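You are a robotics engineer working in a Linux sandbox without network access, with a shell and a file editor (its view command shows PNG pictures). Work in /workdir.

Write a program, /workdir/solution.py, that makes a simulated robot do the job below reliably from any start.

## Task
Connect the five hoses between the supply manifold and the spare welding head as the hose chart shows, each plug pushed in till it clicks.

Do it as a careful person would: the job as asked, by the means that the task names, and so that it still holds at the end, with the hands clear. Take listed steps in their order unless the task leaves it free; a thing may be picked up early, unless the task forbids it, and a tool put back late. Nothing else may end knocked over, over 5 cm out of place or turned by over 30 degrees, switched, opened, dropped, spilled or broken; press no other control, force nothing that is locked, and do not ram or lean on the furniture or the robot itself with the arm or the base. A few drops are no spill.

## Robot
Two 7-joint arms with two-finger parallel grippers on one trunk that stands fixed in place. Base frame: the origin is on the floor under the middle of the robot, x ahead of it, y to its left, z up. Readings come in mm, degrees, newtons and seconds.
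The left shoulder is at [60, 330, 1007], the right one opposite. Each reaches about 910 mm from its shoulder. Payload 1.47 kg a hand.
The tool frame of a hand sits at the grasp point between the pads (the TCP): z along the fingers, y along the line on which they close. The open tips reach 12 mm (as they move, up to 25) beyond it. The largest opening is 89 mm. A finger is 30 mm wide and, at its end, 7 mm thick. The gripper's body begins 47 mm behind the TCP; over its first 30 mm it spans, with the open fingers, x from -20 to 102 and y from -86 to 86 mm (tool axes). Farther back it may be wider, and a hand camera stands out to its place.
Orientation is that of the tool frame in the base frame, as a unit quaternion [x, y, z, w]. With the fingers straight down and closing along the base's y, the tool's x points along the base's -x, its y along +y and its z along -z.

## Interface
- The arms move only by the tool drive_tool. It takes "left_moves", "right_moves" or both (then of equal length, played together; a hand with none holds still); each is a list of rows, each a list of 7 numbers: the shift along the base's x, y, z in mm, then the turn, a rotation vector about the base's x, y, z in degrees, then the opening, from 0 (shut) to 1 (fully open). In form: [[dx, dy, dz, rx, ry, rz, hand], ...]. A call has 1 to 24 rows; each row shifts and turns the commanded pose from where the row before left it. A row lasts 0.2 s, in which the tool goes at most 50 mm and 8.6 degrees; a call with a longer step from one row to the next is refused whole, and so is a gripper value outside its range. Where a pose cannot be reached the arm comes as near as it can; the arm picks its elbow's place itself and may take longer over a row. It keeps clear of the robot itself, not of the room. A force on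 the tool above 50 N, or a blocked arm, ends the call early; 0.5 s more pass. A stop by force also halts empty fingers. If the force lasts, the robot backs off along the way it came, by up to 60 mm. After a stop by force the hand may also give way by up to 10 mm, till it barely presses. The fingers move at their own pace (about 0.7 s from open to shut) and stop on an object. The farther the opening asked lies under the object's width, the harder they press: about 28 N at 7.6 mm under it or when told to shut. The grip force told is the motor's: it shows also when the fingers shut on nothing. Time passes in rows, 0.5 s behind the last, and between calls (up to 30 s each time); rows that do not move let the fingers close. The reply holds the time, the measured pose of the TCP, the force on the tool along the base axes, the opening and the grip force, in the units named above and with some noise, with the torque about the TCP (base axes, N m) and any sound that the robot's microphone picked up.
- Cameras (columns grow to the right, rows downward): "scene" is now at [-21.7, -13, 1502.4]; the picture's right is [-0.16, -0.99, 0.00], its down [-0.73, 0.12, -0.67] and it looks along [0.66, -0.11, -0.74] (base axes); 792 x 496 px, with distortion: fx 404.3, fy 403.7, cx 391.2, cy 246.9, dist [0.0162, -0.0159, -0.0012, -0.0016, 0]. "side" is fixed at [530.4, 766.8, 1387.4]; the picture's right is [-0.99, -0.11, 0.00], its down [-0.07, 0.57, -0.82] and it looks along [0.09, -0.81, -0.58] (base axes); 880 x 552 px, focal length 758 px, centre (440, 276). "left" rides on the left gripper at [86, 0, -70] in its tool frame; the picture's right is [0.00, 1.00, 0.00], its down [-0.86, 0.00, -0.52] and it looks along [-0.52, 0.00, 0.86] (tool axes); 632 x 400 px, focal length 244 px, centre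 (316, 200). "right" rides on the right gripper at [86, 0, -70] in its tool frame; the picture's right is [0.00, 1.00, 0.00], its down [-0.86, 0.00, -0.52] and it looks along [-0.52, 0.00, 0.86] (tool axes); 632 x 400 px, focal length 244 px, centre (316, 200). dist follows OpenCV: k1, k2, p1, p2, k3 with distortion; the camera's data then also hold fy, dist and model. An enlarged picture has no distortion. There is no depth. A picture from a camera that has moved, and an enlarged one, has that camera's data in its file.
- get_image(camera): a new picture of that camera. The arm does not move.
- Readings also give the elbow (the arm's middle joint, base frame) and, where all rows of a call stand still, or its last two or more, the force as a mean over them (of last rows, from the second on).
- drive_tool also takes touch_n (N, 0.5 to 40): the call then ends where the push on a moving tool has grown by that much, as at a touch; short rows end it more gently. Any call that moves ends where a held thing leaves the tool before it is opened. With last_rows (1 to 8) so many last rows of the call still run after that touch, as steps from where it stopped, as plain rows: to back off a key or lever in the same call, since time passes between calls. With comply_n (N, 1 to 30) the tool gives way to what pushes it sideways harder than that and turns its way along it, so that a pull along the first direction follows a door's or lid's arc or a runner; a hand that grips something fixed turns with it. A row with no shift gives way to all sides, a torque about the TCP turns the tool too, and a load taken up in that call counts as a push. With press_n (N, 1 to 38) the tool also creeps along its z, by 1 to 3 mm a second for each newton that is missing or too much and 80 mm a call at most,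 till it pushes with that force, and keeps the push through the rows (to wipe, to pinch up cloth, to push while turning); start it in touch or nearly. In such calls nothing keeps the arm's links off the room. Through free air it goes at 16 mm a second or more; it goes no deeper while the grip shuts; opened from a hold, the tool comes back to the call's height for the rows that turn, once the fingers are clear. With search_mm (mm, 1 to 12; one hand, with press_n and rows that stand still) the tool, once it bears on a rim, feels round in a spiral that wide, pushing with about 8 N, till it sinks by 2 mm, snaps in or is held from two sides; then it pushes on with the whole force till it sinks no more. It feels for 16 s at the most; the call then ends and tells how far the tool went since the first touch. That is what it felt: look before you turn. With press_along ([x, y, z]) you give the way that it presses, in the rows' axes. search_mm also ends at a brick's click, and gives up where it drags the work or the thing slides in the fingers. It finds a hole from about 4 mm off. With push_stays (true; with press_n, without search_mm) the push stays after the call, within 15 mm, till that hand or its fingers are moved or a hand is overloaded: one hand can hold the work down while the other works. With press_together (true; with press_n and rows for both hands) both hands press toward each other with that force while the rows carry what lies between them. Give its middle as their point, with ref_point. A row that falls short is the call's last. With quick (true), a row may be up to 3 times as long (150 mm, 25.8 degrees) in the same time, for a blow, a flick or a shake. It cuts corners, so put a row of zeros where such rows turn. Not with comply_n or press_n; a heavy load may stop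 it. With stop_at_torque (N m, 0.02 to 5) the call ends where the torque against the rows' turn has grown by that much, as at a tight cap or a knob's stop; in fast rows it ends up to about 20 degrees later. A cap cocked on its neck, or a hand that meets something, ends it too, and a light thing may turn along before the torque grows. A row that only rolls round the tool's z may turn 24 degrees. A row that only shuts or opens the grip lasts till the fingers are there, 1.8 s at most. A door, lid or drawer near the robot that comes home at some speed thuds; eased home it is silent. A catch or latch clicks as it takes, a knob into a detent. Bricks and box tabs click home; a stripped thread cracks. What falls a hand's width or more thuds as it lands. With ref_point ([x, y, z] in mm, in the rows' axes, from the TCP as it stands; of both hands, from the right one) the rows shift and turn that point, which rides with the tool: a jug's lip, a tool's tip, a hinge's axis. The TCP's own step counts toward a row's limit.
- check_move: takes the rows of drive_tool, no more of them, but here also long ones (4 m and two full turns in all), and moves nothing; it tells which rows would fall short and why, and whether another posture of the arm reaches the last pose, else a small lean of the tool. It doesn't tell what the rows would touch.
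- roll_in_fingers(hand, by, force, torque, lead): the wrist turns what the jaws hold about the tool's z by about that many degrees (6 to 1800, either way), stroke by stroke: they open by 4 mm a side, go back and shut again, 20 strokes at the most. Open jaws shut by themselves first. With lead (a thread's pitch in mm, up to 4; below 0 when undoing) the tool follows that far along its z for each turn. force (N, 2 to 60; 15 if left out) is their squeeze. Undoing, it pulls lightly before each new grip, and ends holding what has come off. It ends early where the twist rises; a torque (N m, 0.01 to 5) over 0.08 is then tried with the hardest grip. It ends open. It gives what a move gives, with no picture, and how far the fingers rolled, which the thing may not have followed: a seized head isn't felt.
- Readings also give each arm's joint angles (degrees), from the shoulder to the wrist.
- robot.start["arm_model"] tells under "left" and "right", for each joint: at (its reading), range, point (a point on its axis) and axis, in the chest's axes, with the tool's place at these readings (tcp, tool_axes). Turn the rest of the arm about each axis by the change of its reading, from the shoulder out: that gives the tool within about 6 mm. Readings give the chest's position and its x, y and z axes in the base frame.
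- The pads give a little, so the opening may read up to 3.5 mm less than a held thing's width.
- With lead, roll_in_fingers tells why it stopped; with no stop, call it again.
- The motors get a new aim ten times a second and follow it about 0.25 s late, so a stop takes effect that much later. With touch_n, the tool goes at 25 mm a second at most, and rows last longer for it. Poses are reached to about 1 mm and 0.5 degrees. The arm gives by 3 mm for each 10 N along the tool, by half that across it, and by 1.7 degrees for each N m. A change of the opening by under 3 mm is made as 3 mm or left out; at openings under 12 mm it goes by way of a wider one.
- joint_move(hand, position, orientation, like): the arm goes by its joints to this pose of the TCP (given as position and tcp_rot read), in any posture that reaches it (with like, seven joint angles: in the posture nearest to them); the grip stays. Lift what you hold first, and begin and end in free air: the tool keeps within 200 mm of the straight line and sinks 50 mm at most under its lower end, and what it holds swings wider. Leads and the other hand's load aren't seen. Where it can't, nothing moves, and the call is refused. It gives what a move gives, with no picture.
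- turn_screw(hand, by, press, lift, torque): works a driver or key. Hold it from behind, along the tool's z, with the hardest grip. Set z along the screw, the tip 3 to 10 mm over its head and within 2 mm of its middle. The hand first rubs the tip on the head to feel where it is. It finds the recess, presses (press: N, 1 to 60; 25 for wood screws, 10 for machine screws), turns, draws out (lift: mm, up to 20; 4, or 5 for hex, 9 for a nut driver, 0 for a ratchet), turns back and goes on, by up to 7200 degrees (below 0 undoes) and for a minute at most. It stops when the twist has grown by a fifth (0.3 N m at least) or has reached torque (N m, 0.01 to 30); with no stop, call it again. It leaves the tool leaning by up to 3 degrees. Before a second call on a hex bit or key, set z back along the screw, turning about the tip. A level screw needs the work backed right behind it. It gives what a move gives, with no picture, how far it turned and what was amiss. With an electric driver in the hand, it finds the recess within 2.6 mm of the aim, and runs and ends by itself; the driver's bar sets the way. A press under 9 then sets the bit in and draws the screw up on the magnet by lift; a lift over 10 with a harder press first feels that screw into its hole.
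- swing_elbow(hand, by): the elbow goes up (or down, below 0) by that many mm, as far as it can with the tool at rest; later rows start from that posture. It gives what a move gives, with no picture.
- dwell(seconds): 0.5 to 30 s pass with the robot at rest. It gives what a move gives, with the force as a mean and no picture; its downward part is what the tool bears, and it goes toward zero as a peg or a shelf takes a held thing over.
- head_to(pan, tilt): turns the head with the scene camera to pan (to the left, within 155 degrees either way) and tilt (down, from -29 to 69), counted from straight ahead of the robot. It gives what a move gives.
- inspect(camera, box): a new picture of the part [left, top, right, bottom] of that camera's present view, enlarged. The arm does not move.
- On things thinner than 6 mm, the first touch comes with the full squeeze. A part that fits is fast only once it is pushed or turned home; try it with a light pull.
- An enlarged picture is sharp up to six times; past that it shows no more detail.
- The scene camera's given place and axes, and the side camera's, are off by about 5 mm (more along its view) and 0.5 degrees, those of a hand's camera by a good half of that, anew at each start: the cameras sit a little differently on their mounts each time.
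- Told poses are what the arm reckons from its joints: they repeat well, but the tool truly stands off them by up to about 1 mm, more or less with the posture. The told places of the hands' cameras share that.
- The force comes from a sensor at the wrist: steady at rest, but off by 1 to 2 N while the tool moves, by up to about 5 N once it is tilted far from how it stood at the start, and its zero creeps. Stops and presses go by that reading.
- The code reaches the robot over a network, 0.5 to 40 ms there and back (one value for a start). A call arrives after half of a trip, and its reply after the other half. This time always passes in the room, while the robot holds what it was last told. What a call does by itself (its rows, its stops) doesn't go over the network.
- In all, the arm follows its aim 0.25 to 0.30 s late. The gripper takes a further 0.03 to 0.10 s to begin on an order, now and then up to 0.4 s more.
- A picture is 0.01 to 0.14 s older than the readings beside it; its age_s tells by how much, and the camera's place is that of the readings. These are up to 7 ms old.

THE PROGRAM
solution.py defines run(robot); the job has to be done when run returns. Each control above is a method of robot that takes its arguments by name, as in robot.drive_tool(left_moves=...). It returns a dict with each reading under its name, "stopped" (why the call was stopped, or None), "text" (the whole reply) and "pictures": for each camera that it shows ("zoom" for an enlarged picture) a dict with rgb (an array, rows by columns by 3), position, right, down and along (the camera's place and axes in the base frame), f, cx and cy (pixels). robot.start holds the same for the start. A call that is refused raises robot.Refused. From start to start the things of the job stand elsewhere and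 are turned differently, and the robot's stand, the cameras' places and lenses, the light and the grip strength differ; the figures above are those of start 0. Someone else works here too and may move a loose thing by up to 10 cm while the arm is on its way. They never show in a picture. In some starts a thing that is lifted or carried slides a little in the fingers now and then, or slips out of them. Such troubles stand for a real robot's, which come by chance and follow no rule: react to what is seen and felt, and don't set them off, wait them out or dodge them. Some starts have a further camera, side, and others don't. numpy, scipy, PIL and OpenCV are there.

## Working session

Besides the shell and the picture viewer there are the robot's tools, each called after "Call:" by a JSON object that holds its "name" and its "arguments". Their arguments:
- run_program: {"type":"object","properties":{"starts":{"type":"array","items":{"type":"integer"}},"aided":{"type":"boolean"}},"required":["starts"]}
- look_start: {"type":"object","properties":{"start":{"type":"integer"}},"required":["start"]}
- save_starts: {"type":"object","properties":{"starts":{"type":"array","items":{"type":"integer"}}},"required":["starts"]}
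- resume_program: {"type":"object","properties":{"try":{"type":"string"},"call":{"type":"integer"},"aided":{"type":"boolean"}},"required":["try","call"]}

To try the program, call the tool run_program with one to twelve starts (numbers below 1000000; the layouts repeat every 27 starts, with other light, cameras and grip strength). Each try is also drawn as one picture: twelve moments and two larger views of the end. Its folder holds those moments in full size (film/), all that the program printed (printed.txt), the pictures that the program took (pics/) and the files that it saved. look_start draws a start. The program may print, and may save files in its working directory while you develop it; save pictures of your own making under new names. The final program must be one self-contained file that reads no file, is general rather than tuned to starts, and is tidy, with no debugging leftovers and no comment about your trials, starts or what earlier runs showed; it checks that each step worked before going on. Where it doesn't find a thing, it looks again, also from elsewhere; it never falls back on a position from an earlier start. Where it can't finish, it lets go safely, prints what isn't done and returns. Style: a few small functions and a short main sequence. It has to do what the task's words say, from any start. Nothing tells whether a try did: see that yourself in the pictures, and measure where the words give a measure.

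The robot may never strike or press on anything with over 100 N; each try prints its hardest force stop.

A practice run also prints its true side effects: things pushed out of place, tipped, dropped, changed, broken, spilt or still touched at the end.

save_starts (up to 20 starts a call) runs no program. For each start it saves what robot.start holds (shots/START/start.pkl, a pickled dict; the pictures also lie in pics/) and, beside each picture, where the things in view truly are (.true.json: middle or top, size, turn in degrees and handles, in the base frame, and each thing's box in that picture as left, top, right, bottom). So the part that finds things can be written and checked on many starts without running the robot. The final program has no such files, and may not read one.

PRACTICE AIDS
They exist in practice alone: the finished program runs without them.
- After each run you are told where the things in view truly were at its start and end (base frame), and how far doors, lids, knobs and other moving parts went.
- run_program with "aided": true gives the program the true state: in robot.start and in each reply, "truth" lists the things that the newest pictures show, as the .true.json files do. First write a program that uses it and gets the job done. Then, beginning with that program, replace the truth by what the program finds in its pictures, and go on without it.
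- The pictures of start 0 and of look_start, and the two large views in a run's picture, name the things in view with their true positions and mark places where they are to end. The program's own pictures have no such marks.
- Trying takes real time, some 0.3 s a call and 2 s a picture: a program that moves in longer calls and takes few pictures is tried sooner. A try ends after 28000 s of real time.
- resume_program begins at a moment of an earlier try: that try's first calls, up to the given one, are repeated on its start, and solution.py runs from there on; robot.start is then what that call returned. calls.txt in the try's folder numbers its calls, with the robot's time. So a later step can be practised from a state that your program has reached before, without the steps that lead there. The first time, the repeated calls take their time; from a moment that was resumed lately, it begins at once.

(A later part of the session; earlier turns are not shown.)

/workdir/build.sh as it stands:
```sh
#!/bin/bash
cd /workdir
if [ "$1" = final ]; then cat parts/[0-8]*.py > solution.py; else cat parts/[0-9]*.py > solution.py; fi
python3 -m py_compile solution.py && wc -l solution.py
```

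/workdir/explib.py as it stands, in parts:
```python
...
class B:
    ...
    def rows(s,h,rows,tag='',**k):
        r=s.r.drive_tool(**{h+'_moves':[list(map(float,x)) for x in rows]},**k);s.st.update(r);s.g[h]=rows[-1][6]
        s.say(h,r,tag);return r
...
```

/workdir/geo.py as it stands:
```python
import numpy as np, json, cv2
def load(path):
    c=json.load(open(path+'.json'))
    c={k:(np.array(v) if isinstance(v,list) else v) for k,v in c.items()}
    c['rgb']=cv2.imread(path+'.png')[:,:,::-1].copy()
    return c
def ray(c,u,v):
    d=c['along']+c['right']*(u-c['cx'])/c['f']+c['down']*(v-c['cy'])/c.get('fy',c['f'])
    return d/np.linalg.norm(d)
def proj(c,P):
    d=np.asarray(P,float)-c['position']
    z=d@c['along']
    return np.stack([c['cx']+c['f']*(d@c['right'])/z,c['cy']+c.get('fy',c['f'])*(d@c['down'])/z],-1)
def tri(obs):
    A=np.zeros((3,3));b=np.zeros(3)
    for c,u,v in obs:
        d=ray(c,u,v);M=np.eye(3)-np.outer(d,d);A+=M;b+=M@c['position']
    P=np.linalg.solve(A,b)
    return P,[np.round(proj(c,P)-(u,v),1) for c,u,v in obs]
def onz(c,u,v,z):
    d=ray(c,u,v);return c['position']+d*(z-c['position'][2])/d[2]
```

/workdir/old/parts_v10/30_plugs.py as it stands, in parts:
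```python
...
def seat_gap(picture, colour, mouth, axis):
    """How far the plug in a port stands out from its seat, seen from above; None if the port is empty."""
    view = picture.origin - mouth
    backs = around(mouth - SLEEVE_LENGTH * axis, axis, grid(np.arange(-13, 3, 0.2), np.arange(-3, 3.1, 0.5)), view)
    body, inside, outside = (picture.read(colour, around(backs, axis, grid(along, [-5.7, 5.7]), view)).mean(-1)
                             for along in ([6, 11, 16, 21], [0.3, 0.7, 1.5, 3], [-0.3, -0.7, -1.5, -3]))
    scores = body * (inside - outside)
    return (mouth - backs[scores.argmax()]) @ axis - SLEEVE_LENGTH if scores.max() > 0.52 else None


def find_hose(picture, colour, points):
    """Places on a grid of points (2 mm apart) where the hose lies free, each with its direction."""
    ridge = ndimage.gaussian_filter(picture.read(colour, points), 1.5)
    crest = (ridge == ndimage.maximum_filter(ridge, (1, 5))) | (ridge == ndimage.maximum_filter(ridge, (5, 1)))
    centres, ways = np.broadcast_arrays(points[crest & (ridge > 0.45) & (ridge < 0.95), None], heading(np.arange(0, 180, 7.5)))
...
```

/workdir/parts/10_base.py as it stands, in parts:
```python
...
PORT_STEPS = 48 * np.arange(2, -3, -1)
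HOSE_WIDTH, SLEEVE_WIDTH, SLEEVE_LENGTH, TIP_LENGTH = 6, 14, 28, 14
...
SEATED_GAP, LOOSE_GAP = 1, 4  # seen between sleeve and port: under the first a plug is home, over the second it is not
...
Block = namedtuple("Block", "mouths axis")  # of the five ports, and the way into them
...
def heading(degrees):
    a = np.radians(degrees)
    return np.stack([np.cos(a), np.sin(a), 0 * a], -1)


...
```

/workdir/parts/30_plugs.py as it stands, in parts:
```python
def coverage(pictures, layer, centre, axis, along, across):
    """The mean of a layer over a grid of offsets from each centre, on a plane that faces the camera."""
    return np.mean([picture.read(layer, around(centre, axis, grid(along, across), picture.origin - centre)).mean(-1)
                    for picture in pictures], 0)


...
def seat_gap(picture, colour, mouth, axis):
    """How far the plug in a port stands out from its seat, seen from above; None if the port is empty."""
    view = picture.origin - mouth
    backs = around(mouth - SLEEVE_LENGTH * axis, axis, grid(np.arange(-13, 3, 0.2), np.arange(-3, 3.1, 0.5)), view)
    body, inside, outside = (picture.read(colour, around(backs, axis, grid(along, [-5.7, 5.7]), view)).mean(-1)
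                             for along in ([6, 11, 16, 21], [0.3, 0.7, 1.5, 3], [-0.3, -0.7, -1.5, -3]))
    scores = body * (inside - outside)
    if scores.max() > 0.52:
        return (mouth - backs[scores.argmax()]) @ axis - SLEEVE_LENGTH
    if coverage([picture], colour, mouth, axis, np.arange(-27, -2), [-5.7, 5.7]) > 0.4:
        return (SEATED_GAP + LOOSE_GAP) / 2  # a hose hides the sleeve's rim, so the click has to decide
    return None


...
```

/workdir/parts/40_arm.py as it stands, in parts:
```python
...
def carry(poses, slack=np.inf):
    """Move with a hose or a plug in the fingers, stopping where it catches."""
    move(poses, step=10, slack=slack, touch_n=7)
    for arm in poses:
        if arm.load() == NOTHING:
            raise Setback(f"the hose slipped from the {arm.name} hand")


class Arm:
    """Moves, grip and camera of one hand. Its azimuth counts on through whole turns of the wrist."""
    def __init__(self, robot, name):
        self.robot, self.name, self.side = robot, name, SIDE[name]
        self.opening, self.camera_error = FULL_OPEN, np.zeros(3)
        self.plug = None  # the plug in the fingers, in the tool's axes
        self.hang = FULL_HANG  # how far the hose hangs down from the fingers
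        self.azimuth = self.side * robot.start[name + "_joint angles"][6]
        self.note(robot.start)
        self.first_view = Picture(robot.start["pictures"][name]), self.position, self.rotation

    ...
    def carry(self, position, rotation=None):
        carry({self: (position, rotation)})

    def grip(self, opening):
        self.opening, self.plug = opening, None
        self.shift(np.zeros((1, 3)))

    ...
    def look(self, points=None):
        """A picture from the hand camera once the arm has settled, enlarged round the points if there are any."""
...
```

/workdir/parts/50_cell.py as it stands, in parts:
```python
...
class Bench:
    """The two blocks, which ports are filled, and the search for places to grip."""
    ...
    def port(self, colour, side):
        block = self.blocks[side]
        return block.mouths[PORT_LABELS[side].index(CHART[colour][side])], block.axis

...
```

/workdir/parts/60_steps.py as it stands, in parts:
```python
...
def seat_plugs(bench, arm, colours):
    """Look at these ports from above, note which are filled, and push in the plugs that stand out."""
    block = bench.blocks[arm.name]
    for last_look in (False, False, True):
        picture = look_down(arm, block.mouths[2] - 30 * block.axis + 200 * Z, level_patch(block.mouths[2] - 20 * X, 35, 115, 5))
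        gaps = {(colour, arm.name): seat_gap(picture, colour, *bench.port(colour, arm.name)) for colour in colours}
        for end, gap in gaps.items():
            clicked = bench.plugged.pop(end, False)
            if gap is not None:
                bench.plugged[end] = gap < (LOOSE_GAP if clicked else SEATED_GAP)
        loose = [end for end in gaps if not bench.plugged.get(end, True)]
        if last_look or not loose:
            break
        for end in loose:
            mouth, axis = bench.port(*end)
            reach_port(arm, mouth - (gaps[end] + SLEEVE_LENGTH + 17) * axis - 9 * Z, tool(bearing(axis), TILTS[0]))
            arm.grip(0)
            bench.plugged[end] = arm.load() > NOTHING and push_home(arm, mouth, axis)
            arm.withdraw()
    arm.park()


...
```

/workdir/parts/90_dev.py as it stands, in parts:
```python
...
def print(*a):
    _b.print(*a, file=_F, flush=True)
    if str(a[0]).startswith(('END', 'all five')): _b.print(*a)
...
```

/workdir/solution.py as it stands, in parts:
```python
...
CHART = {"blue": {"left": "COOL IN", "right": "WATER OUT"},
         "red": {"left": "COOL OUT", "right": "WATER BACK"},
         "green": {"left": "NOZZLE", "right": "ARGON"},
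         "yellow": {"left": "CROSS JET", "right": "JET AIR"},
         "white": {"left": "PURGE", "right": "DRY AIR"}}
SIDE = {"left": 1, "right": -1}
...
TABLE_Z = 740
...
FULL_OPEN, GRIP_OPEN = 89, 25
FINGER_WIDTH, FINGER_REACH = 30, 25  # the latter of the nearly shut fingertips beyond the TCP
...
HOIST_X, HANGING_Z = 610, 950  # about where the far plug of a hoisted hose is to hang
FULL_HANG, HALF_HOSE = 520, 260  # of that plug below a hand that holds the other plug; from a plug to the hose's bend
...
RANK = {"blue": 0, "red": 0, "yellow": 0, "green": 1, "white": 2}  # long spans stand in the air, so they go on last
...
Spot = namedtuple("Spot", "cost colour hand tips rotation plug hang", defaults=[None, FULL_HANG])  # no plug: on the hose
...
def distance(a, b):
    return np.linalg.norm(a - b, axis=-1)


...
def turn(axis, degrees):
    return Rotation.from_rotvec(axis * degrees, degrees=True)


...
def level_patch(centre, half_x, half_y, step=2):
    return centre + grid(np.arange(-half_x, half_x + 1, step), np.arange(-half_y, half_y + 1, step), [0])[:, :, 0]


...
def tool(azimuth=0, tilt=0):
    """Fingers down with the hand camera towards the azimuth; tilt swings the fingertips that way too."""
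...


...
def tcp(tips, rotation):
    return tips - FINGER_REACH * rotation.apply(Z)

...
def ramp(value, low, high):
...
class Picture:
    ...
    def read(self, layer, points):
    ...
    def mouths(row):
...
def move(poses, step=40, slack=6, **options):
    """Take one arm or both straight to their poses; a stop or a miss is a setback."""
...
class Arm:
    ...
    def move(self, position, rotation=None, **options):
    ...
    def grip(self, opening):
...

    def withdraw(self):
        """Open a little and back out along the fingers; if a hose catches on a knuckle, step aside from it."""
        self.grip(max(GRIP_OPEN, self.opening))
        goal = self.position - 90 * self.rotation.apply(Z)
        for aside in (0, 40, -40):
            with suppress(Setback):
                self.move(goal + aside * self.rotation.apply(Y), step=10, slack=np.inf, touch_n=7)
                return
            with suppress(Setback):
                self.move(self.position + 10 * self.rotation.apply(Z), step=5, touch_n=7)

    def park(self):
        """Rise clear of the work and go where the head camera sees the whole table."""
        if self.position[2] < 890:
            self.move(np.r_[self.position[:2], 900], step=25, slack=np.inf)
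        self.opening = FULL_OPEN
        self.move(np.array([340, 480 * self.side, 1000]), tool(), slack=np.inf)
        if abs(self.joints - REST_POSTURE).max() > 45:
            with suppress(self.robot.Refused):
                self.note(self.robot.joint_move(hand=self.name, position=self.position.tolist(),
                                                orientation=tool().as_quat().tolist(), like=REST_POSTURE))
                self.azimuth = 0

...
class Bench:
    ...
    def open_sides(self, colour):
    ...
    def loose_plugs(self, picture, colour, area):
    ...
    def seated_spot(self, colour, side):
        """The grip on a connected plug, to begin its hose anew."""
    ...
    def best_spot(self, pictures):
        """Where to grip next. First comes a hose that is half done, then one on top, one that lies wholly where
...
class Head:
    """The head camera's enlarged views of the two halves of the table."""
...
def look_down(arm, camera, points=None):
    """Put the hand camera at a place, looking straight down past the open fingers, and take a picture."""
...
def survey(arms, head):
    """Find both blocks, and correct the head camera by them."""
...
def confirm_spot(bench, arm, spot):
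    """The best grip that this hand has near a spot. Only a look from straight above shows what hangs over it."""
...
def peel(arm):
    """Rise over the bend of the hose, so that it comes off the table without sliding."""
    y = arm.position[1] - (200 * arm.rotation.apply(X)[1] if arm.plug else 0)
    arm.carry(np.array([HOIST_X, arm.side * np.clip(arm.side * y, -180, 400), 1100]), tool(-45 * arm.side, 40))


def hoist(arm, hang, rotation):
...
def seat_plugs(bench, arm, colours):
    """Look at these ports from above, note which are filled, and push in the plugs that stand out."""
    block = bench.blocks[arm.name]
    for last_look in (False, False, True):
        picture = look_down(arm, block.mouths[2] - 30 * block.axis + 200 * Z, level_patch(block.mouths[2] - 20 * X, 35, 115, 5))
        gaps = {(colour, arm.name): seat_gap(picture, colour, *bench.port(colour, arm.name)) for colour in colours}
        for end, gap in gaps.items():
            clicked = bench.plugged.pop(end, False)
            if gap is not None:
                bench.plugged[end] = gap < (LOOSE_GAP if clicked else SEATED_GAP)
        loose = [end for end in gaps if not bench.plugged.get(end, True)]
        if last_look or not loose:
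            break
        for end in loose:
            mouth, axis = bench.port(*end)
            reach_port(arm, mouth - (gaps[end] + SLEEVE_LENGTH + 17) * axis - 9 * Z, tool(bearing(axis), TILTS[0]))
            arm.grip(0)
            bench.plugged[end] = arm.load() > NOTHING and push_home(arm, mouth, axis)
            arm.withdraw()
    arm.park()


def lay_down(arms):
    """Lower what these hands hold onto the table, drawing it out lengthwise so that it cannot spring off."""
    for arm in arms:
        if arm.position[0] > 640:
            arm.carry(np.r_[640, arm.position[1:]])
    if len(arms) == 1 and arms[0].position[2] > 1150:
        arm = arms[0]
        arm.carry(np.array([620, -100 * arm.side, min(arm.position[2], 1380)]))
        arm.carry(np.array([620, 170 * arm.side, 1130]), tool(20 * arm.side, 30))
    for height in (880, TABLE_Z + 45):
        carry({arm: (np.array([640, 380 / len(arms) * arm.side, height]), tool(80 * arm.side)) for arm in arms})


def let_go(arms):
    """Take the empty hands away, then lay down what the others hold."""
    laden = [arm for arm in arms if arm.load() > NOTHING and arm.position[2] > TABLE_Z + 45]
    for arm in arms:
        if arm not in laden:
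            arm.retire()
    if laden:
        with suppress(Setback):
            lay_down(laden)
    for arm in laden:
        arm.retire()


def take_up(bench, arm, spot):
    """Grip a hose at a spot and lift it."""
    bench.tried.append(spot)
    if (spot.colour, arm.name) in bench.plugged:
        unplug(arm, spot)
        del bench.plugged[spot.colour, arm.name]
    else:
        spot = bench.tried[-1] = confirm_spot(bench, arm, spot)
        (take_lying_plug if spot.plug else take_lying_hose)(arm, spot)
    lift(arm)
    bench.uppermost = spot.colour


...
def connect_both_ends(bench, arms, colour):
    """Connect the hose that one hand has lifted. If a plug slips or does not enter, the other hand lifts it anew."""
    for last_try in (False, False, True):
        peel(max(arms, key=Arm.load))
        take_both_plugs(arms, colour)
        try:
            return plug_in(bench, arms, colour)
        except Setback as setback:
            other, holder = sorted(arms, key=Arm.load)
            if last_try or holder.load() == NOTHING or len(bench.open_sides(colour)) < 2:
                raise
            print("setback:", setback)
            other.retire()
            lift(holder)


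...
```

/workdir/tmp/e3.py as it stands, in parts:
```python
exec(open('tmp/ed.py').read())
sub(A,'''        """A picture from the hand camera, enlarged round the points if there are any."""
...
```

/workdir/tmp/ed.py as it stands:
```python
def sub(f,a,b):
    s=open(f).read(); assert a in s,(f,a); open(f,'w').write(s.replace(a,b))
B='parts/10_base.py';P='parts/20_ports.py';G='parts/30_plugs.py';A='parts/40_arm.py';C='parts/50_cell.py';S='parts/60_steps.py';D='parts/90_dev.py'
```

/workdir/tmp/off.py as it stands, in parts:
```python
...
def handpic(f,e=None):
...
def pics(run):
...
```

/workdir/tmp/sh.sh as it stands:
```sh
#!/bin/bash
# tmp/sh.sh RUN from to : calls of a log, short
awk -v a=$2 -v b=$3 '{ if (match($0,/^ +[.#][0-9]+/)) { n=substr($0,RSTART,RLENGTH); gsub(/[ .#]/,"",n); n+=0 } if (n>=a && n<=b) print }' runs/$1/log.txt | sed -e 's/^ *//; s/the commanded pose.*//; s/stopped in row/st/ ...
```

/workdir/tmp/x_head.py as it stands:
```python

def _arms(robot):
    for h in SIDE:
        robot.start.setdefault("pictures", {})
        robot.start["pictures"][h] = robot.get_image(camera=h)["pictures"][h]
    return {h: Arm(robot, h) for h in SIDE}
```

View /workdir/tmp/a.png

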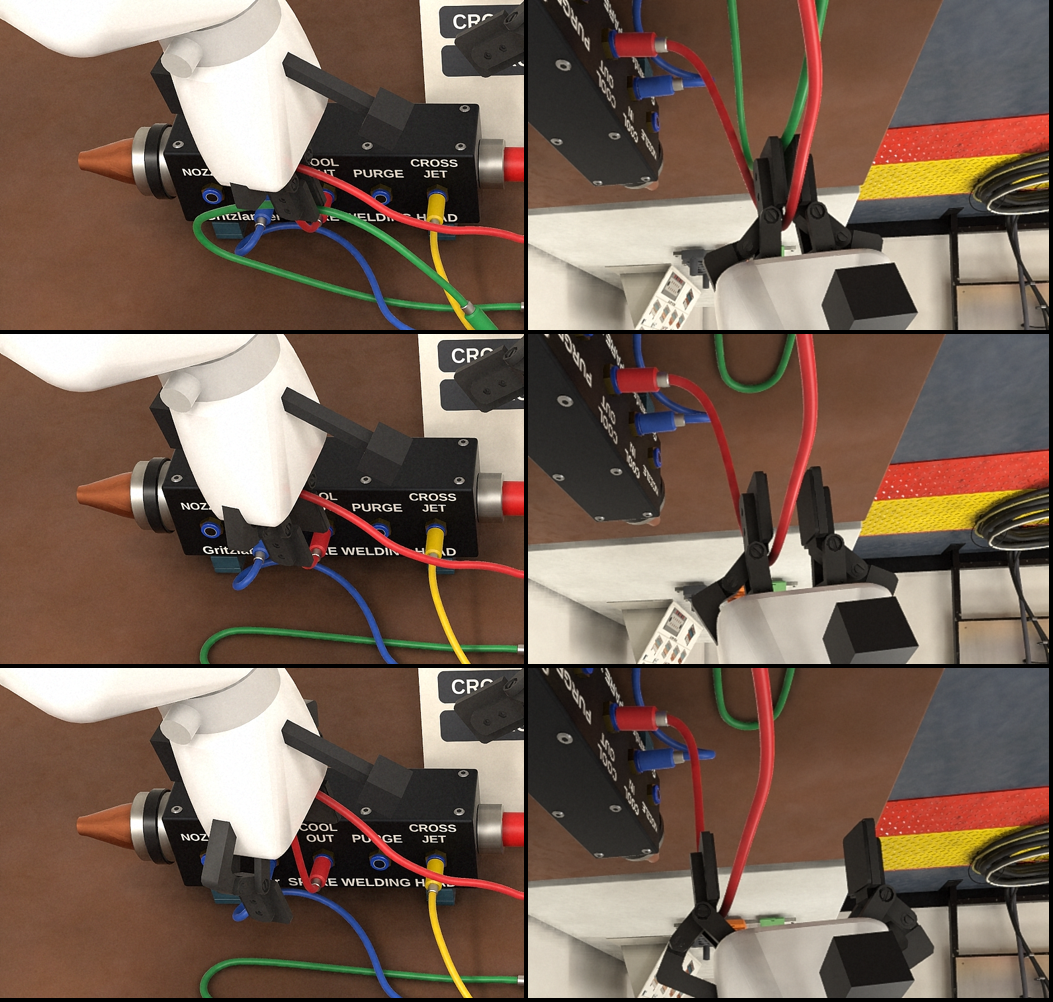

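```bash
cd /workdir && cat > tmp/e.py <<'E'
exec(open('tmp/ed.py').read())
s=open(A).read()
a=s.index('    def withdraw(self):'); b=s.index('    def park(self):')
s=s[:a]+'''    def withdraw(self):
        """Open a little and back out along the fingers. If a hose hooks on one, slacken it and lean till it slides off."""
        self.grip(max(GRIP_OPEN, self.opening))
        start, rotation = self.position, self.rotation
        for side in (0, 1, -1):
            leaning, aside = rotation * turn(X, -30 * side), 40 * side * rotation.apply(Y)
            if side:
                with suppress(Setback):
                    self.move(self.position + 20 * self.rotation.apply(Z), step=10, touch_n=7)
                    self.move(self.position + aside, leaning, step=10, touch_n=7)
            with suppress(Setback):
                return self.move(start + aside - 90 * rotation.apply(Z), leaning, step=10, slack=np.inf, touch_n=7)

'''+s[b:]
open(A,'w').write(s)
E
python3 tmp/e.py
cat > tmp/x1.py <<'E'
def _run(robot):
    robot.start = dict(robot.start)
    arms = _arms(robot); l, r = arms["left"], arms["right"]
    l.opening = 0
    let_go(arms.values())
    robot.get_image(camera="scene")
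E
cat parts/[0-9]*.py tmp/x_head.py tmp/x1.py > solution.py; python3 -m py_compile solution.py
```

```text
(no output)
```

Call:
{"name": "resume_program", "arguments": {"try": "036_start85", "call": 345, "aided": true}}

```text
start 85: the program ran to its end; ended at 851 s after 14 calls; force stops 1, the hardest at 76 N; side effects: red hose is still touched; picture: runs/038_start85/film.png
truly, at the start (base frame, mm): blue hose middle [659.0, 76.0, 763.0]; blue hose plug middle [735.0, 35.0, 747.0], turned -27.0 degrees; blue hose plug middle [693.0, 58.0, 750.0], turned -38.0 degrees; red hose middle [695.0, -221.0, 744.0]; red hose plug middle [629.0, -72.0, 747.0], turned -172.0 degrees; red hose plug middle [672.0, -55.0, 747.0], turned 175.0 degrees; green hose middle [665.0, 181.0, 744.0]; green hose plug middle [609.0, 26.0, 747.0], turned 154.0 degrees; green hose plug middle [568.0, 48.0, 747.0], turned -28.0 degrees; yellow hose middle [494.0, -171.0, 739.0]; yellow hose plug middle [539.0, -13.0, 747.0], turned -27.0 degrees; yellow hose plug middle [581.0, -32.0, 747.0], turned -25.0 degrees; white hose middle [739.0, -390.0, 744.0]; white hose plug middle [585.0, -448.0, 747.0], turned 136.0 degrees; white hose plug middle [575.0, -404.0, 747.0], turned -109.0 degrees
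truly, at the end (base frame, mm): blue hose middle [651.0, 118.0, 763.0]; blue hose plug middle [718.0, 268.0, 798.0], turned -91.0 degrees; blue hose plug middle [718.0, -64.0, 798.0], turned -89.0 degrees; red hose middle [630.0, 116.0, 858.0]; red hose plug middle [717.0, -110.0, 799.0], turned -99.0 degrees; red hose plug middle [715.0, 221.0, 801.0], turned 72.0 degrees; green hose middle [606.0, 207.0, 761.0]; green hose plug middle [643.0, 52.0, 747.0], turned -173.0 degrees; green hose plug middle [689.0, 71.0, 794.0], turned 173.0 degrees; yellow hose middle [589.0, -38.0, 785.0]; yellow hose plug middle [718.0, -208.0, 798.0], turned -88.0 degrees; yellow hose plug middle [718.0, 124.0, 798.0], turned -90.0 degrees; white hose middle [739.0, -390.0, 744.0]; white hose plug middle [585.0, -448.0, 747.0], turned 136.0 degrees; white hose plug middle [575.0, -404.0, 747.0], turned -109.0 degrees
END calls 14 clock 851.4 real 83
```

```bash
cd /workdir; W=200 tmp/sh.sh 038_start85 0 99
```

```text
.1 get_image left p0 [('r',[717,220,800],83),('g',[583,75,792],33)]
.2 get_image right p1 [('r',[717,220,800],83),('g',[583,76,793],33)]
.3 t833 r n1 d[0.3 0.4 0.3] -> [339.5,-480.3,999.7] F[-0.5,-0.1,0.2] gap88.8 
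.4 t835 l n24 d[ 19.3 112.4 -23. ] T7 -> [614.5,233,907.2] F[1.8,-5.8,-4.6] gap5.5 ['st 9 (left hand): TOUCH; 
#4 t835 RAISE the left hand did not arrive (st 9 (left hand): the force 
.5 t837 l n1 d[0. 0. 0.] -> [615.1,230.7,907.4] F[0.7,-4.4,-2.7] gap24.4 
.6 t838 l n10 d[-7.5 7.2 89.4] T7 -> [613.4,228.7,913.1] F[2,-5.2,-5.1] gap24.4 ['st 2 (left hand): TOUCH; 
#6 t838 RAISE the left hand did not arrive (st 2 (left hand): the force 
.7 t840 l n2 d[ 1.6 -1.7 -19.9] T7 -> [614.5,229.6,894.7] F[0.1,-2.1,-0.1] gap24.4 
.8 t842 l n6 d[-36.9 -15.3 -1.9] T7 -> [577,215.1,892.7] F[-0.1,-1.4,-0.5] gap24.4 
.9 t843 l n11 d[ -6.3 7.5 102.2] T7 -> [577.4,215.8,908.1] F[2.5,-3.2,-3.7] gap25.2 ['st 3 (left hand): TOUCH; 
#9 t843 RAISE the left hand did not arrive (st 3 (left hand): the force 
.10 t845 l n3 d[ -7.8 -5.3 -17.6] T7 -> [568.9,211.6,891.1] F[0.3,-1.7,-0.1] gap24.4 
.11 t848 l n13 d[36.9 15.3 1.9] T7 -> [603.9,225.1,890.8] F[1.3,-2.6,-4.1] gap24.1 
.12 t849 l n12 d[ 40.6 28.1 107.9] T7 -> [607.4,225.9,896.9] F[2.4,-3.9,-6.2] gap24.1 ['st 3 (left hand): TOUCH; 
#12 t849 RAISE the left hand did not arrive (st 3 (left hand): the force 
.13 t851 l n11 d[-267.4 254.1 103.1] -> [579.1,224.5,887.3] F[8.1,-7.4,-10.2] gap58.1 ['stops so far: 1,the hardest at 76 N','st 3 (left hand): the force on the tool passed its limit at 76 N (the read
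#13 t851 RAISE the left hand did not arrive (st 3 (left hand): the force 
.14 get_image scene p2 [('r',[717,-110,799],87),('r',[715,221,801],80),('g',[689,71,794],80)]
END calls 14 clock 851.4 real 83
```

```bash
cd /workdir && cp old/parts_v10/40_arm.py parts/40_arm.py && cat > tmp/e.py <<'E'
exec(open('tmp/ed.py').read())
sub(A,'''        self.hang = FULL_HANG  # how far the hose hangs down from the fingers
''','''        self.hang = FULL_HANG  # how far the hose hangs down from the fingers
        self.source = None  # the pose at which they took it off the table, till it hangs free
''')
sub(A,'''        self.opening, self.plug = opening, None
''','''        self.opening, self.plug, self.source = opening, None, None
''')
sub(S,'''        (take_lying_plug if spot.plug else take_lying_hose)(arm, spot)
''','''        (take_lying_plug if spot.plug else take_lying_hose)(arm, spot)
        arm.source = arm.position, arm.rotation
''')
sub(S,'''        peel(max(arms, key=Arm.load))
''','''        peel(max(arms, key=Arm.load))
''')
sub(S,'''    arm.carry(np.array([HOIST_X, arm.side * np.clip(arm.side * y, -180, 400), 1100]), tool(-45 * arm.side, 40))
''','''    arm.carry(np.array([HOIST_X, arm.side * np.clip(arm.side * y, -180, 400), 1100]), tool(-45 * arm.side, 40))
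    arm.source = None
''')
sub(S,'''def lay_down(arms):
''','''def put_back(arm):
    """Return a hose to where it lay, so that whatever the hand has hooked on the way goes slack."""
    position, rotation = arm.source
    arm.carry(np.r_[position[:2], min(arm.position[2], 870)], rotation)
    arm.carry(position + 4 * Z)


def lay_down(arms):
''')
sub(S,'''            lay_down(laden)
''','''            put_back(*laden) if len(laden) == 1 and laden[0].source else lay_down(laden)
''')
E
python3 tmp/e.py
cat > tmp/x1.py <<'E'
def _run(robot):
    robot.start = dict(robot.start)
    arms = _arms(robot); l, r = arms["left"], arms["right"]
    l.opening = 0
    l.source = np.array([647.4, 206.5, 765.2]), tool(-120)
    let_go(arms.values())
    robot.get_image(camera="scene")
    head = Head(robot)
    bench = survey(arms, head)
    bench.plugged = {(c, s): True for c in ("blue", "red", "yellow") for s in SIDE}
    spot = Spot(25.4, "green", "left", np.array([646, 64, 741.0]), tool(-105))
    bench.best_spot(head.look())
    spot = confirm_spot(bench, l, spot)
    seat_plugs(bench, l, CHART)
E
cat parts/[0-9]*.py tmp/x_head.py tmp/x1.py > solution.py; python3 -m py_compile solution.py
```

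```text
(no output)
```

Call:
{"name": "resume_program", "arguments": {"try": "036_start85", "call": 345, "aided": true}}

```text
start 85: the program crashed; ended at 887 s after 47 calls; force stops 0; side effects: none; picture: runs/039_start85/film.png
truly, at the start (base frame, mm): blue hose middle [659.0, 76.0, 763.0]; blue hose plug middle [735.0, 35.0, 747.0], turned -27.0 degrees; blue hose plug middle [693.0, 58.0, 750.0], turned -38.0 degrees; red hose middle [695.0, -221.0, 744.0]; red hose plug middle [629.0, -72.0, 747.0], turned -172.0 degrees; red hose plug middle [672.0, -55.0, 747.0], turned 175.0 degrees; green hose middle [665.0, 181.0, 744.0]; green hose plug middle [609.0, 26.0, 747.0], turned 154.0 degrees; green hose plug middle [568.0, 48.0, 747.0], turned -28.0 degrees; yellow hose middle [494.0, -171.0, 739.0]; yellow hose plug middle [539.0, -13.0, 747.0], turned -27.0 degrees; yellow hose plug middle [581.0, -32.0, 747.0], turned -25.0 degrees; white hose middle [739.0, -390.0, 744.0]; white hose plug middle [585.0, -448.0, 747.0], turned 136.0 degrees; white hose plug middle [575.0, -404.0, 747.0], turned -109.0 degrees
truly, at the end (base frame, mm): blue hose middle [657.0, 119.0, 764.0]; blue hose plug middle [718.0, 268.0, 798.0], turned -91.0 degrees; blue hose plug middle [718.0, -64.0, 798.0], turned -89.0 degrees; red hose middle [620.0, 78.0, 803.0]; red hose plug middle [718.0, -111.0, 798.0], turned -93.0 degrees; red hose plug middle [717.0, 220.0, 798.0], turned 90.0 degrees; green hose middle [645.0, 193.0, 755.0]; green hose plug middle [651.0, 29.0, 747.0], turned 174.0 degrees; green hose plug middle [568.0, 46.0, 754.0], turned 154.0 degrees; yellow hose middle [591.0, -36.0, 771.0]; yellow hose plug middle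 [718.0, -208.0, 798.0], turned -88.0 degrees; yellow hose plug middle [718.0, 124.0, 798.0], turned -90.0 degrees; white hose middle [739.0, -390.0, 744.0]; white hose plug middle [585.0, -448.0, 747.0], turned 136.0 degrees; white hose plug middle [575.0, -404.0, 747.0], turned -109.0 degrees; hose chart middle [934.0, -61.0, 873.0], turned -87.0 degrees
Traceback (most recent call last):
  File "solution.py", line 1150, in run
    with suppress(TimeoutError): _run(_Robot(robot))
                                 ~~~~^^^^^^^^^^^^^^^
  File "solution.py", line 1166, in _run
    bench = survey(arms, head)
  File "solution.py", line 711, in survey
    blocks[hand] = measure_block(arm, scene)
                   ~~~~~~~~~~~~~^^^^^^^^^^^^
  File "solution.py", line 704, in measure_block
    raise Setback(f"the ports on the {arm.name} are not seen")
<run_path>.Setback: the ports on the right are not seen
```

```bash
cd /workdir; W=170 tmp/sh.sh 039_start85 0 99 | grep -v dwell
```

```text
.1 get_image left p0 [('r',[717,220,800],83),('g',[583,75,792],33)]
.2 get_image right p1 [('r',[717,220,800],83),('g',[583,76,793],33)]
.3 t833 r n1 d[0.3 0.4 0.3] -> [339.5,-480.3,999.7] F[-0.5,-0.1,0.2] gap88.8 
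.4 t836 l n6 d[ 37.1 -0.2 -45.5] T7 -> [647,206.7,869.9] F[-0.8,-1.1,1.2] gap5.5 
.5 t840 l n11 d[ 0.4 -0.2 -100.7] T7 -> [647.2,206.8,770.5] F[-1,-1,4.6] gap5.5 
.6 t842 l n1 d[0. 0. 0.] -> [647,206.3,771.2] F[-0.5,-1.3,1.7] gap24.4 
.7 t846 l n9 d[-1.5 0.4 90. ] T7 -> [645,206.3,859.3] F[-0.1,-0.7,0.1] gap24.4 
.8 t847 l n2 d[ 0. 0. 40.7] -> [645.1,207.5,899.2] F[0,-0.3,-0.1] gap24.4 
.9 t851 l n18 d[-305.1 272.5 100.8] -> [339.3,478.6,1000] F[0.2,-0.8,0.3] gap88.4 
.10 t855 joint_move left 
.11 get_image scene p2 [('r',[717,220,798],89),('g',[568,46,754],87)]
.12 head_to None [('r',[717,220,798],89),('g',[568,46,754],87)]
.13 get_image scene p3 [('r',[717,220,798],89),('g',[568,46,754],87)]
.14 inspect scene p4 [('r',[717,220,798],89),('g',[568,46,754],87)]
.15 inspect scene p5 [('r',[717,220,798],89),('g',[568,46,754],87)]
.16 t859 l n10 d[ 221.3 -278.6 -75.2] -> [560.6,199.6,925.2] F[-0.1,-0.3,0.4] gap88.4 
.18 get_image left p6 [('r',[717,220,798],89),('g',[568,46,754],87)]
#18 t860 camera_error -> [-0.5 2.5 2.75] 
.19 t862 l n2 d[ 16.4 -30.1 -55.5] -> [576.9,169.3,869.5] F[-0.2,-0.5,0.4] gap88.4 
.21 inspect left p7 [('r',[717,220,798],89),('g',[568,46,754],87)]
.22 t864 l n3 d[ 0. 99.9 -0.2] -> [577,268.8,869.3] F[-0.1,-0.8,0.3] gap88.4 
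.24 inspect left p8 [('r',[717,220,798],89),('g',[568,46,754],87)]
#24 t865 fit_ports -> Block([725.58 220.24 797.14] yaw 0.25) 
.25 t866 l n2 d[ 0. 0. 30.7] -> [577.1,269.1,899.8] F[-0.1,-0.5,0] gap88.4 
.26 t868 l n9 d[-237.1 210.9 100.2] -> [339.6,479.3,999.6] F[0.1,-0.8,0.5] gap88.4 
.27 t871 r n10 d[221. 280.3 -75.3] -> [560.5,-199.4,925.7] F[-0.8,0.6,0.5] gap88.8 
.29 get_image right p9 [('r',[717,220,798],89),('g',[568,46,754],87)]
#29 t872 camera_error -> [-2.75 -1.25 2. ] 
.30 t873 r n2 d[ 18. -6.6 -56.1] -> [579.2,-206.4,869] F[-0.6,0.9,0.3] gap88.8 
.32 inspect right p10 [('r',[717,220,798],89),('g',[568,46,754],87)]
.33 t876 r n3 d[ -0.7 100.3 0.5] -> [578.1,-107,869.1] F[-0.7,0.8,0.4] gap88.8 
.35 inspect right p11 [('r',[717,220,798],89),('g',[568,46,754],87)]
#35 t877 fit_ports -> None 
.36 t878 r n5 d[ 22.7 -173.6 55. ] -> [600.4,-279.7,923.8] F[-1,0.8,0.5] gap88.8 
.38 get_image right p12 [('r',[717,220,798],89),('g',[568,46,754],87)]
#38 t879 camera_error -> [-0.75 0. 0.25] 
.39 t881 r n5 d[-79.9 159.9 0.7] -> [520.6,-120,925.1] F[-0.7,0.2,0.5] gap88.8 
.41 get_image right p13 [('r',[717,220,798],89),('g',[568,46,754],87)]
#41 t882 camera_error -> [-1.75 -1.25 1.75] 
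.42 t884 r n4 d[ 71.3 -93.9 -55.4] -> [591.9,-214.2,869.3] F[-0.7,0.4,0.4] gap88.8 
.44 inspect right p14 [('r',[717,220,798],89),('g',[568,46,754],87)]
.45 t886 r n3 d[ 0.3 99.8 0.5] -> [592.9,-113.6,869.8] F[-0.7,0.8,0.6] gap88.8 
.47 inspect right p15 [('r',[717,220,798],89),('g',[568,46,754],87)]
#47 t887 fit_ports -> None 
#47 t887 RAISE the ports on the right are not seen
```

```bash
cd /workdir && cat > tmp/t25.py <<'E'
import sys,re,glob;sys.path.insert(0,'/workdir/tmp')
from off import *
res=[]
for d in sorted(glob.glob('runs/03[3-6]_start*')):
    run=d.split('/')[1]
    L=open(d+'/log.txt').read().split('\n')
    Bs=[re.search(r'\[(.*?)\] yaw (\S+)\)',l) for l in L if 'fit_ports -> Block' in l][:2]
    blocks={s:Block(np.array(m.group(1).split(),float)+PORT_STEPS[:,None]*heading(float(m.group(2))+90),heading(float(m.group(2)))) for s,m in zip(SIDE,Bs)}
    E=[np.array(re.search(r'\[(.*?)\]',l).group(1).split(),float) for l in L if 'camera_error ->' in l]
    E={'left':E[0],'right':E[-1]}
    b=Bench(blocks); fs=pics(run)
    for i,l in enumerate(L[:-1]):
        m=re.search(r'inspect (left|right) p(\d+)',l)
        if m and 'seat_gap' in L[i+1]:
            h=m.group(1); p,_=handpic(fs[int(m.group(2))],E[h])
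            for c in CHART:
                mouth,axis=b.port(c,h)
                cov=coverage([p], c, mouth, axis, np.arange(-27, -2), [-5.7, 5.7]); g=seat_gap(p,c,mouth,axis)
                res.append((cov,g,run,m.group(2),c,h))
print(len(res))
print('None:',sorted([(round(float(r[0]),2),)+r[2:] for r in res if r[1] is None],reverse=True)[:8], sum(r[1] is None for r in res))
print('hidden:',[(round(float(r[0]),2),)+r[2:] for r in res if r[1]==2.5])
print('seen:',sorted([(round(float(r[0]),2),round(r[1],1))+r[2:] for r in res if r[1] is not None and r[1]!=2.5])[:8])
E
python3 tmp/t25.py
```

```text
580
None: [(0.28, '036_start39', '47', 'red', 'left'), (0.22, '033_start52', '72', 'green', 'right'), (0.07, '035_start88', '36', 'yellow', 'left'), (0.0, '036_start85', '97', 'red', 'left'), (0.0, '036_start85', '116', 'red', 'right'), (0.0, '036_start85', '115', 'red', 'left'), (0.0, '036_start85', '108', 'red', 'right'), (0.0, '036_start85', '107', 'red', 'left')] 62
hidden: [(0.54, '035_start139', '41', 'blue', 'left'), (0.51, '035_start139', '93', 'blue', 'left'), (0.63, '036_start31', '116', 'red', 'left')]
seen: [(0.49, np.float64(-1.6), '033_start33', '84', 'yellow', 'right'), (0.5, np.float64(-1.6), '033_start33', '84', 'white', 'right'), (0.5, np.float64(-0.2), '034_start74', '74', 'green', 'left'), (0.5, np.float64(1.8), '033_start51', '85', 'yellow', 'left'), (0.52, np.float64(0.4), '034_start74', '74', 'white', 'left'), (0.52, np.float64(3.8), '034_start71', '83', 'white', 'right'), (0.53, np.float64(0.2), '033_start47', '97', 'yellow', 'left'), (0.54, np.float64(0.2), '034_start71', '87', 'white', 'left')]
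```

```bash
cd /workdir && python3 - <<'E'
import sys;sys.path.insert(0,'tmp')
from off import *
ims=[cv2.resize(cv2.imread(pics(r)[i]+'.png'),(500,316)) for r,i in (('036_start39',47),('033_start52',72),('035_start139',41),('035_start88',36))]
cv2.imwrite('tmp/a.png',np.vstack([np.hstack(ims[:2]),np.hstack(ims[2:])]))
E
```

```text
(no output)
```

View /workdir/tmp/a.png

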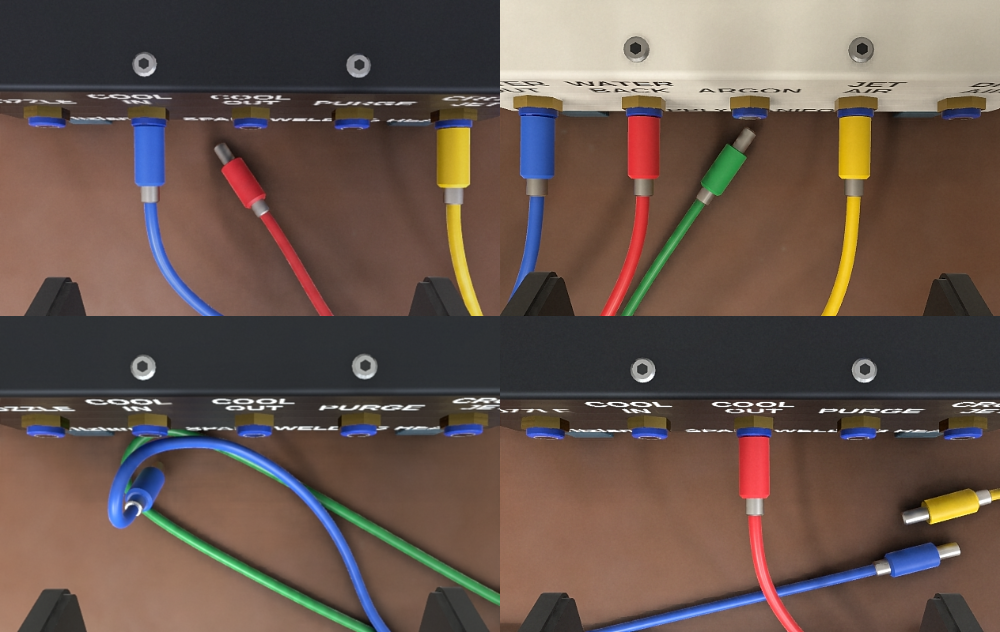

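```bash
cd /workdir && cat > tmp/e.py <<'E'
exec(open('tmp/ed.py').read())
sub(G,'''    if scores.max() > 0.52:
        return (mouth - backs[scores.argmax()]) @ axis - SLEEVE_LENGTH
    if coverage([picture], colour, mouth, axis, np.arange(-27, -2), [-5.7, 5.7]) > 0.4:
        return (SEATED_GAP + LOOSE_GAP) / 2  # a hose hides the sleeve's rim, so the click has to decide
    return None
''','''    return (mouth - backs[scores.argmax()]) @ axis - SLEEVE_LENGTH if scores.max() > 0.52 else None


def fills_port(picture, colour, mouth, axis):
    """Whether the front of a sleeve is seen at a port, for when a hose hides its back."""
    return min(coverage([picture], colour, mouth, axis, np.arange(-16, -3), [side]) for side in (-4.5, 4.5)) > 0.7
''')
sub(G,"seen from above; None if the port is empty.","seen from above; None if its back is not seen.")
sub(S,'''                bench.plugged[end] = gap < (LOOSE_GAP if clicked else SEATED_GAP)
''','''                bench.plugged[end] = gap < (LOOSE_GAP if clicked else SEATED_GAP)
            elif clicked and fills_port(picture, end[0], *bench.port(*end)):
                bench.plugged[end] = True
''')
E
python3 tmp/e.py; sed -i 's/cov=coverage.*; g=/cov=min(coverage([p], c, mouth, axis, np.arange(-16, -3), [s]) for s in (-4.5,4.5)); g=/' tmp/t25.py; python3 tmp/t25.py
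```

```text
580
None: [(0.93, '036_start31', '116', 'red', 'left'), (0.4, '035_start139', '41', 'blue', 'left'), (0.37, '035_start139', '93', 'blue', 'left'), (0.0, '036_start85', '97', 'red', 'left'), (0.0, '036_start85', '116', 'red', 'right'), (0.0, '036_start85', '115', 'red', 'left'), (0.0, '036_start85', '108', 'red', 'right'), (0.0, '036_start85', '107', 'red', 'left')] 65
hidden: []
seen: [(0.53, np.float64(-1.6), '033_start33', '84', 'white', 'right'), (0.57, np.float64(1.8), '033_start51', '85', 'yellow', 'left'), (0.67, np.float64(-1.0), '035_start58', '105', 'white', 'right'), (0.71, np.float64(-0.6), '036_start31', '116', 'white', 'left'), (0.76, np.float64(-0.6), '034_start79', '81', 'white', 'right'), (0.82, np.float64(-0.6), '034_start68', '90', 'white', 'right'), (0.83, np.float64(-0.6), '035_start84', '88', 'white', 'right'), (0.85, np.float64(-1.6), '033_start33', '84', 'yellow', 'right')]
```

```bash
cd /workdir && cat > tmp/e.py <<'E'
exec(open('tmp/ed.py').read())
sub(S,'''    if laden:
        with suppress(Setback):
            put_back(*laden) if len(laden) == 1 and laden[0].source else lay_down(laden)
''','''    with suppress(Setback):
        if len(laden) == 1 and laden[0].source:
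            put_back(laden[0])
        elif laden:
            lay_down(laden)
''')
E
python3 tmp/e.py; ./build.sh final; awk 'length>120 {print FILENAME": "FNR": "length": "$0}' parts/[0-8]*.py; python3 - <<'E'
import ast,re
s=open('solution.py').read(); t=ast.parse(s)
names=[n.name for n in ast.walk(t) if isinstance(n,(ast.FunctionDef,ast.ClassDef))]+[x.id for n in t.body if isinstance(n,ast.Assign) for tt in n.targets for x in ast.walk(tt) if isinstance(x,ast.Name)]
print([n for n in names if len(re.findall(r'\b'+n+r'\b',s))<2])
E
python3 -m pyflakes solution.py 2>&1 | head
```

```text
1094 solution.py
parts/10_base.py: 62: 121: Spot = namedtuple("Spot", "cost colour hand tips rotation plug hang", defaults=[None, FULL_HANG])  # no plug: on the hose
parts/10_base.py: 199: 133:         layers[colour] = np.maximum(layers[colour], ramp(raw[..., channel], 235, 248) * ndimage.grey_closing(layers[colour], spread))
parts/30_plugs.py: 19: 124:     scores = sum(weight * coverage(pictures, layer, centres, axes, along, across) for layer, along, across, weight in parts)
parts/30_plugs.py: 40: 124:     sides = [(along, 7.03 * side, 0, 0, side) for along in np.linspace(10 if gripped else -11, 12.5, 7) for side in (1, -1)]
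parts/30_plugs.py: 87: 127:     centres, ways = np.broadcast_arrays(points[crest & (ridge > 0.45) & (ridge < 0.95), None], heading(np.arange(0, 180, 7.5)))
parts/40_arm.py: 9: 132:         reply = robot.drive_tool(**{arm.name + "_moves": [[*row, arm.opening / FULL_OPEN] for row in own[first:first + 24].tolist()]
parts/50_cell.py: 61: 122:         repeats = sum(3 if np.linalg.norm(spot.tips - tips) < 30 else 0.7 for spot in self.tried if spot.colour == colour)
parts/50_cell.py: 86: 123:                 tips = np.r_[point[:2], TABLE_Z + abs(rotation.as_matrix()[2, :2]) @ [FINGER_WIDTH / 2, GRIP_OPEN / 2 + 7]]
parts/50_cell.py: 122: 123:             return (failures // 4, len(self.open_sides(spot.colour)), buried, spot.colour != self.uppermost, reaches_aside,
parts/50_cell.py: 127: 125:             self.ends[colour] = [plug.centre for picture in pictures for plug in self.loose_plugs(picture, colour, area)[:2]]
parts/50_cell.py: 128: 125:             spots = self.spots(pictures, colour, area) + [self.seated_spot(*end) for end in self.plugged if end[0] == colour]
parts/60_steps.py: 116: 127:     poses = [(tcp(spot.tips, spot.rotation) + 115 * Z - 30 * rough.axis + aside * across, spot.rotation) for aside in (100, 0)]
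parts/60_steps.py: 127: 123:     arm.move(arm.position - 9 * abs(spot.rotation.apply(Y)[2]) * Z)  # the lower finger of a leaning hand rises as it shuts
parts/60_steps.py: 175: 125:     views = [([-146, 175 * arm.side, 253], tool(100 * arm.side, -11)), ([0, 235 * arm.side, 120], tool(100 * arm.side, -55))]
parts/60_steps.py: 296: 128:         picture = look_down(arm, block.mouths[2] - 30 * block.axis + 200 * Z, level_patch(block.mouths[2] - 20 * X, 35, 115, 5))
[]
python3.13: No module named pyflakes
```

```bash
cd /workdir && cat > tmp/e.py <<'E'
exec(open('tmp/ed.py').read())
sub(B,'''Spot = namedtuple("Spot", "cost colour hand tips rotation plug hang", defaults=[None, FULL_HANG])  # no plug: on the hose''',
'''Spot = namedtuple("Spot", "cost colour hand tips rotation plug hang", defaults=[None, FULL_HANG])  # a place to grip''')
sub(B,'''        layers[colour] = np.maximum(layers[colour], ramp(raw[..., channel], 235, 248) * ndimage.grey_closing(layers[colour], spread))
''','''        glare = ramp(raw[..., channel], 235, 248)
        layers[colour] = np.maximum(layers[colour], glare * ndimage.grey_closing(layers[colour], spread))
''')
sub(G,'''    scores = sum(weight * coverage(pictures, layer, centres, axes, along, across) for layer, along, across, weight in parts)
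''','''    scores = sum(weight * coverage(pictures, layer, centres, axes, along, across)
                 for layer, along, across, weight in parts)
''')
sub(G,'''    sides = [(along, 7.03 * side, 0, 0, side) for along in np.linspace(10 if gripped else -11, 12.5, 7) for side in (1, -1)]
''','''    sides = [(along, 7.03 * side, 0, 0, side)
             for along in np.linspace(10 if gripped else -11, 12.5, 7) for side in (1, -1)]
''')
sub(G,'''    centres, ways = np.broadcast_arrays(points[crest & (ridge > 0.45) & (ridge < 0.95), None], heading(np.arange(0, 180, 7.5)))
''','''    crest &= (ridge > 0.45) & (ridge < 0.95)
    centres, ways = np.broadcast_arrays(points[crest, None], heading(np.arange(0, 180, 7.5)))
''')
sub(A,'''        reply = robot.drive_tool(**{arm.name + "_moves": [[*row, arm.opening / FULL_OPEN] for row in own[first:first + 24].tolist()]
                                    for arm, own in rows.items()}, **options)
''','''        moves = {arm.name + "_moves": [[*row, arm.opening / FULL_OPEN] for row in own[first:first + 24].tolist()]
                 for arm, own in rows.items()}
        reply = robot.drive_tool(**moves, **options)
''')
sub(C,'''sum(3 if np.linalg.norm(spot.tips - tips) < 30''','''sum(3 if distance(spot.tips, tips) < 30''')
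sub(C,'''                tips = np.r_[point[:2], TABLE_Z + abs(rotation.as_matrix()[2, :2]) @ [FINGER_WIDTH / 2, GRIP_OPEN / 2 + 7]]
''','''                lowest = abs(rotation.as_matrix()[2, :2]) @ [FINGER_WIDTH / 2, GRIP_OPEN / 2 + 7]
                tips = np.r_[point[:2], TABLE_Z + lowest]
''')
sub(C,'''            return (failures // 4, len(self.open_sides(spot.colour)), buried, spot.colour != self.uppermost, reaches_aside,
                    RANK''','''            return (failures // 4, len(self.open_sides(spot.colour)), buried, spot.colour != self.uppermost,
                    reaches_aside, RANK''')
sub(C,'''            self.ends[colour] = [plug.centre for picture in pictures for plug in self.loose_plugs(picture, colour, area)[:2]]
            spots = self.spots(pictures, colour, area) + [self.seated_spot(*end) for end in self.plugged if end[0] == colour]
''','''            self.ends[colour] = [plug.centre for picture in pictures
                                 for plug in self.loose_plugs(picture, colour, area)[:2]]
            spots = self.spots(pictures, colour, area)
            spots += [self.seated_spot(*end) for end in self.plugged if end[0] == colour]
''')
sub(S,'''    poses = [(tcp(spot.tips, spot.rotation) + 115 * Z - 30 * rough.axis + aside * across, spot.rotation) for aside in (100, 0)]
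''','''    above = tcp(spot.tips, spot.rotation) + 115 * Z - 30 * rough.axis
    poses = [(above + aside * across, spot.rotation) for aside in (100, 0)]
''')
sub(S,'''  # the lower finger of a leaning hand rises as it shuts''','''  # a leaning hand's lower finger rises as it shuts''')
sub(S,'''    views = [([-146, 175 * arm.side, 253], tool(100 * arm.side, -11)), ([0, 235 * arm.side, 120], tool(100 * arm.side, -55))]
''','''    views = [([-146, 175 * arm.side, 253], tool(100 * arm.side, -11)),
             ([0, 235 * arm.side, 120], tool(100 * arm.side, -55))]
''')
sub(S,'''    block = bench.blocks[arm.name]
    for last_look in (False, False, True):
        picture = look_down(arm, block.mouths[2] - 30 * block.axis + 200 * Z, level_patch(block.mouths[2] - 20 * X, 35, 115, 5))
''','''    block = bench.blocks[arm.name]
    row = level_patch(block.mouths[2] - 20 * X, 35, 115, 5)
    for last_look in (False, False, True):
        picture = look_down(arm, block.mouths[2] - 30 * block.axis + 200 * Z, row)
''')
E
python3 tmp/e.py; ./build.sh final; awk 'length>120 {print FILENAME": "FNR": "length": "$0}' parts/[0-8]*.py; grep -n "open(\|import " solution.py; sed -n '/^def seat_plugs/,/^def lay_down/p' solution.py; cp -r parts old/parts_v11
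```

```text
1105 solution.py
7:from collections import namedtuple
8:from contextlib import suppress
9:from itertools import product
11:import cv2
12:import numpy as np
13:from scipy import ndimage
14:from scipy.optimize import least_squares
15:from scipy.spatial.transform import Rotation
def seat_plugs(bench, arm, colours):
    """Look at these ports from above, note which are filled, and push in the plugs that stand out."""
    block = bench.blocks[arm.name]
    row = level_patch(block.mouths[2] - 20 * X, 35, 115, 5)
    for last_look in (False, False, True):
        picture = look_down(arm, block.mouths[2] - 30 * block.axis + 200 * Z, row)
        gaps = {(colour, arm.name): seat_gap(picture, colour, *bench.port(colour, arm.name)) for colour in colours}
        for end, gap in gaps.items():
            clicked = bench.plugged.pop(end, False)
            if gap is not None:
                bench.plugged[end] = gap < (LOOSE_GAP if clicked else SEATED_GAP)
            elif clicked and fills_port(picture, end[0], *bench.port(*end)):
                bench.plugged[end] = True
        loose = [end for end in gaps if not bench.plugged.get(end, True)]
        if last_look or not loose:
            break
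        for end in loose:
            mouth, axis = bench.port(*end)
            reach_port(arm, mouth - (gaps[end] + SLEEVE_LENGTH + 17) * axis - 9 * Z, tool(bearing(axis), TILTS[0]))
            arm.grip(0)
            bench.plugged[end] = arm.load() > NOTHING and push_home(arm, mouth, axis)
            arm.withdraw()
    arm.park()


def put_back(arm):
    """Return a hose to where it lay, so that whatever the hand has hooked on the way goes slack."""
    position, rotation = arm.source
    arm.carry(np.r_[position[:2], min(arm.position[2], 870)], rotation)
    arm.carry(position + 4 * Z)


def lay_down(arms):
```

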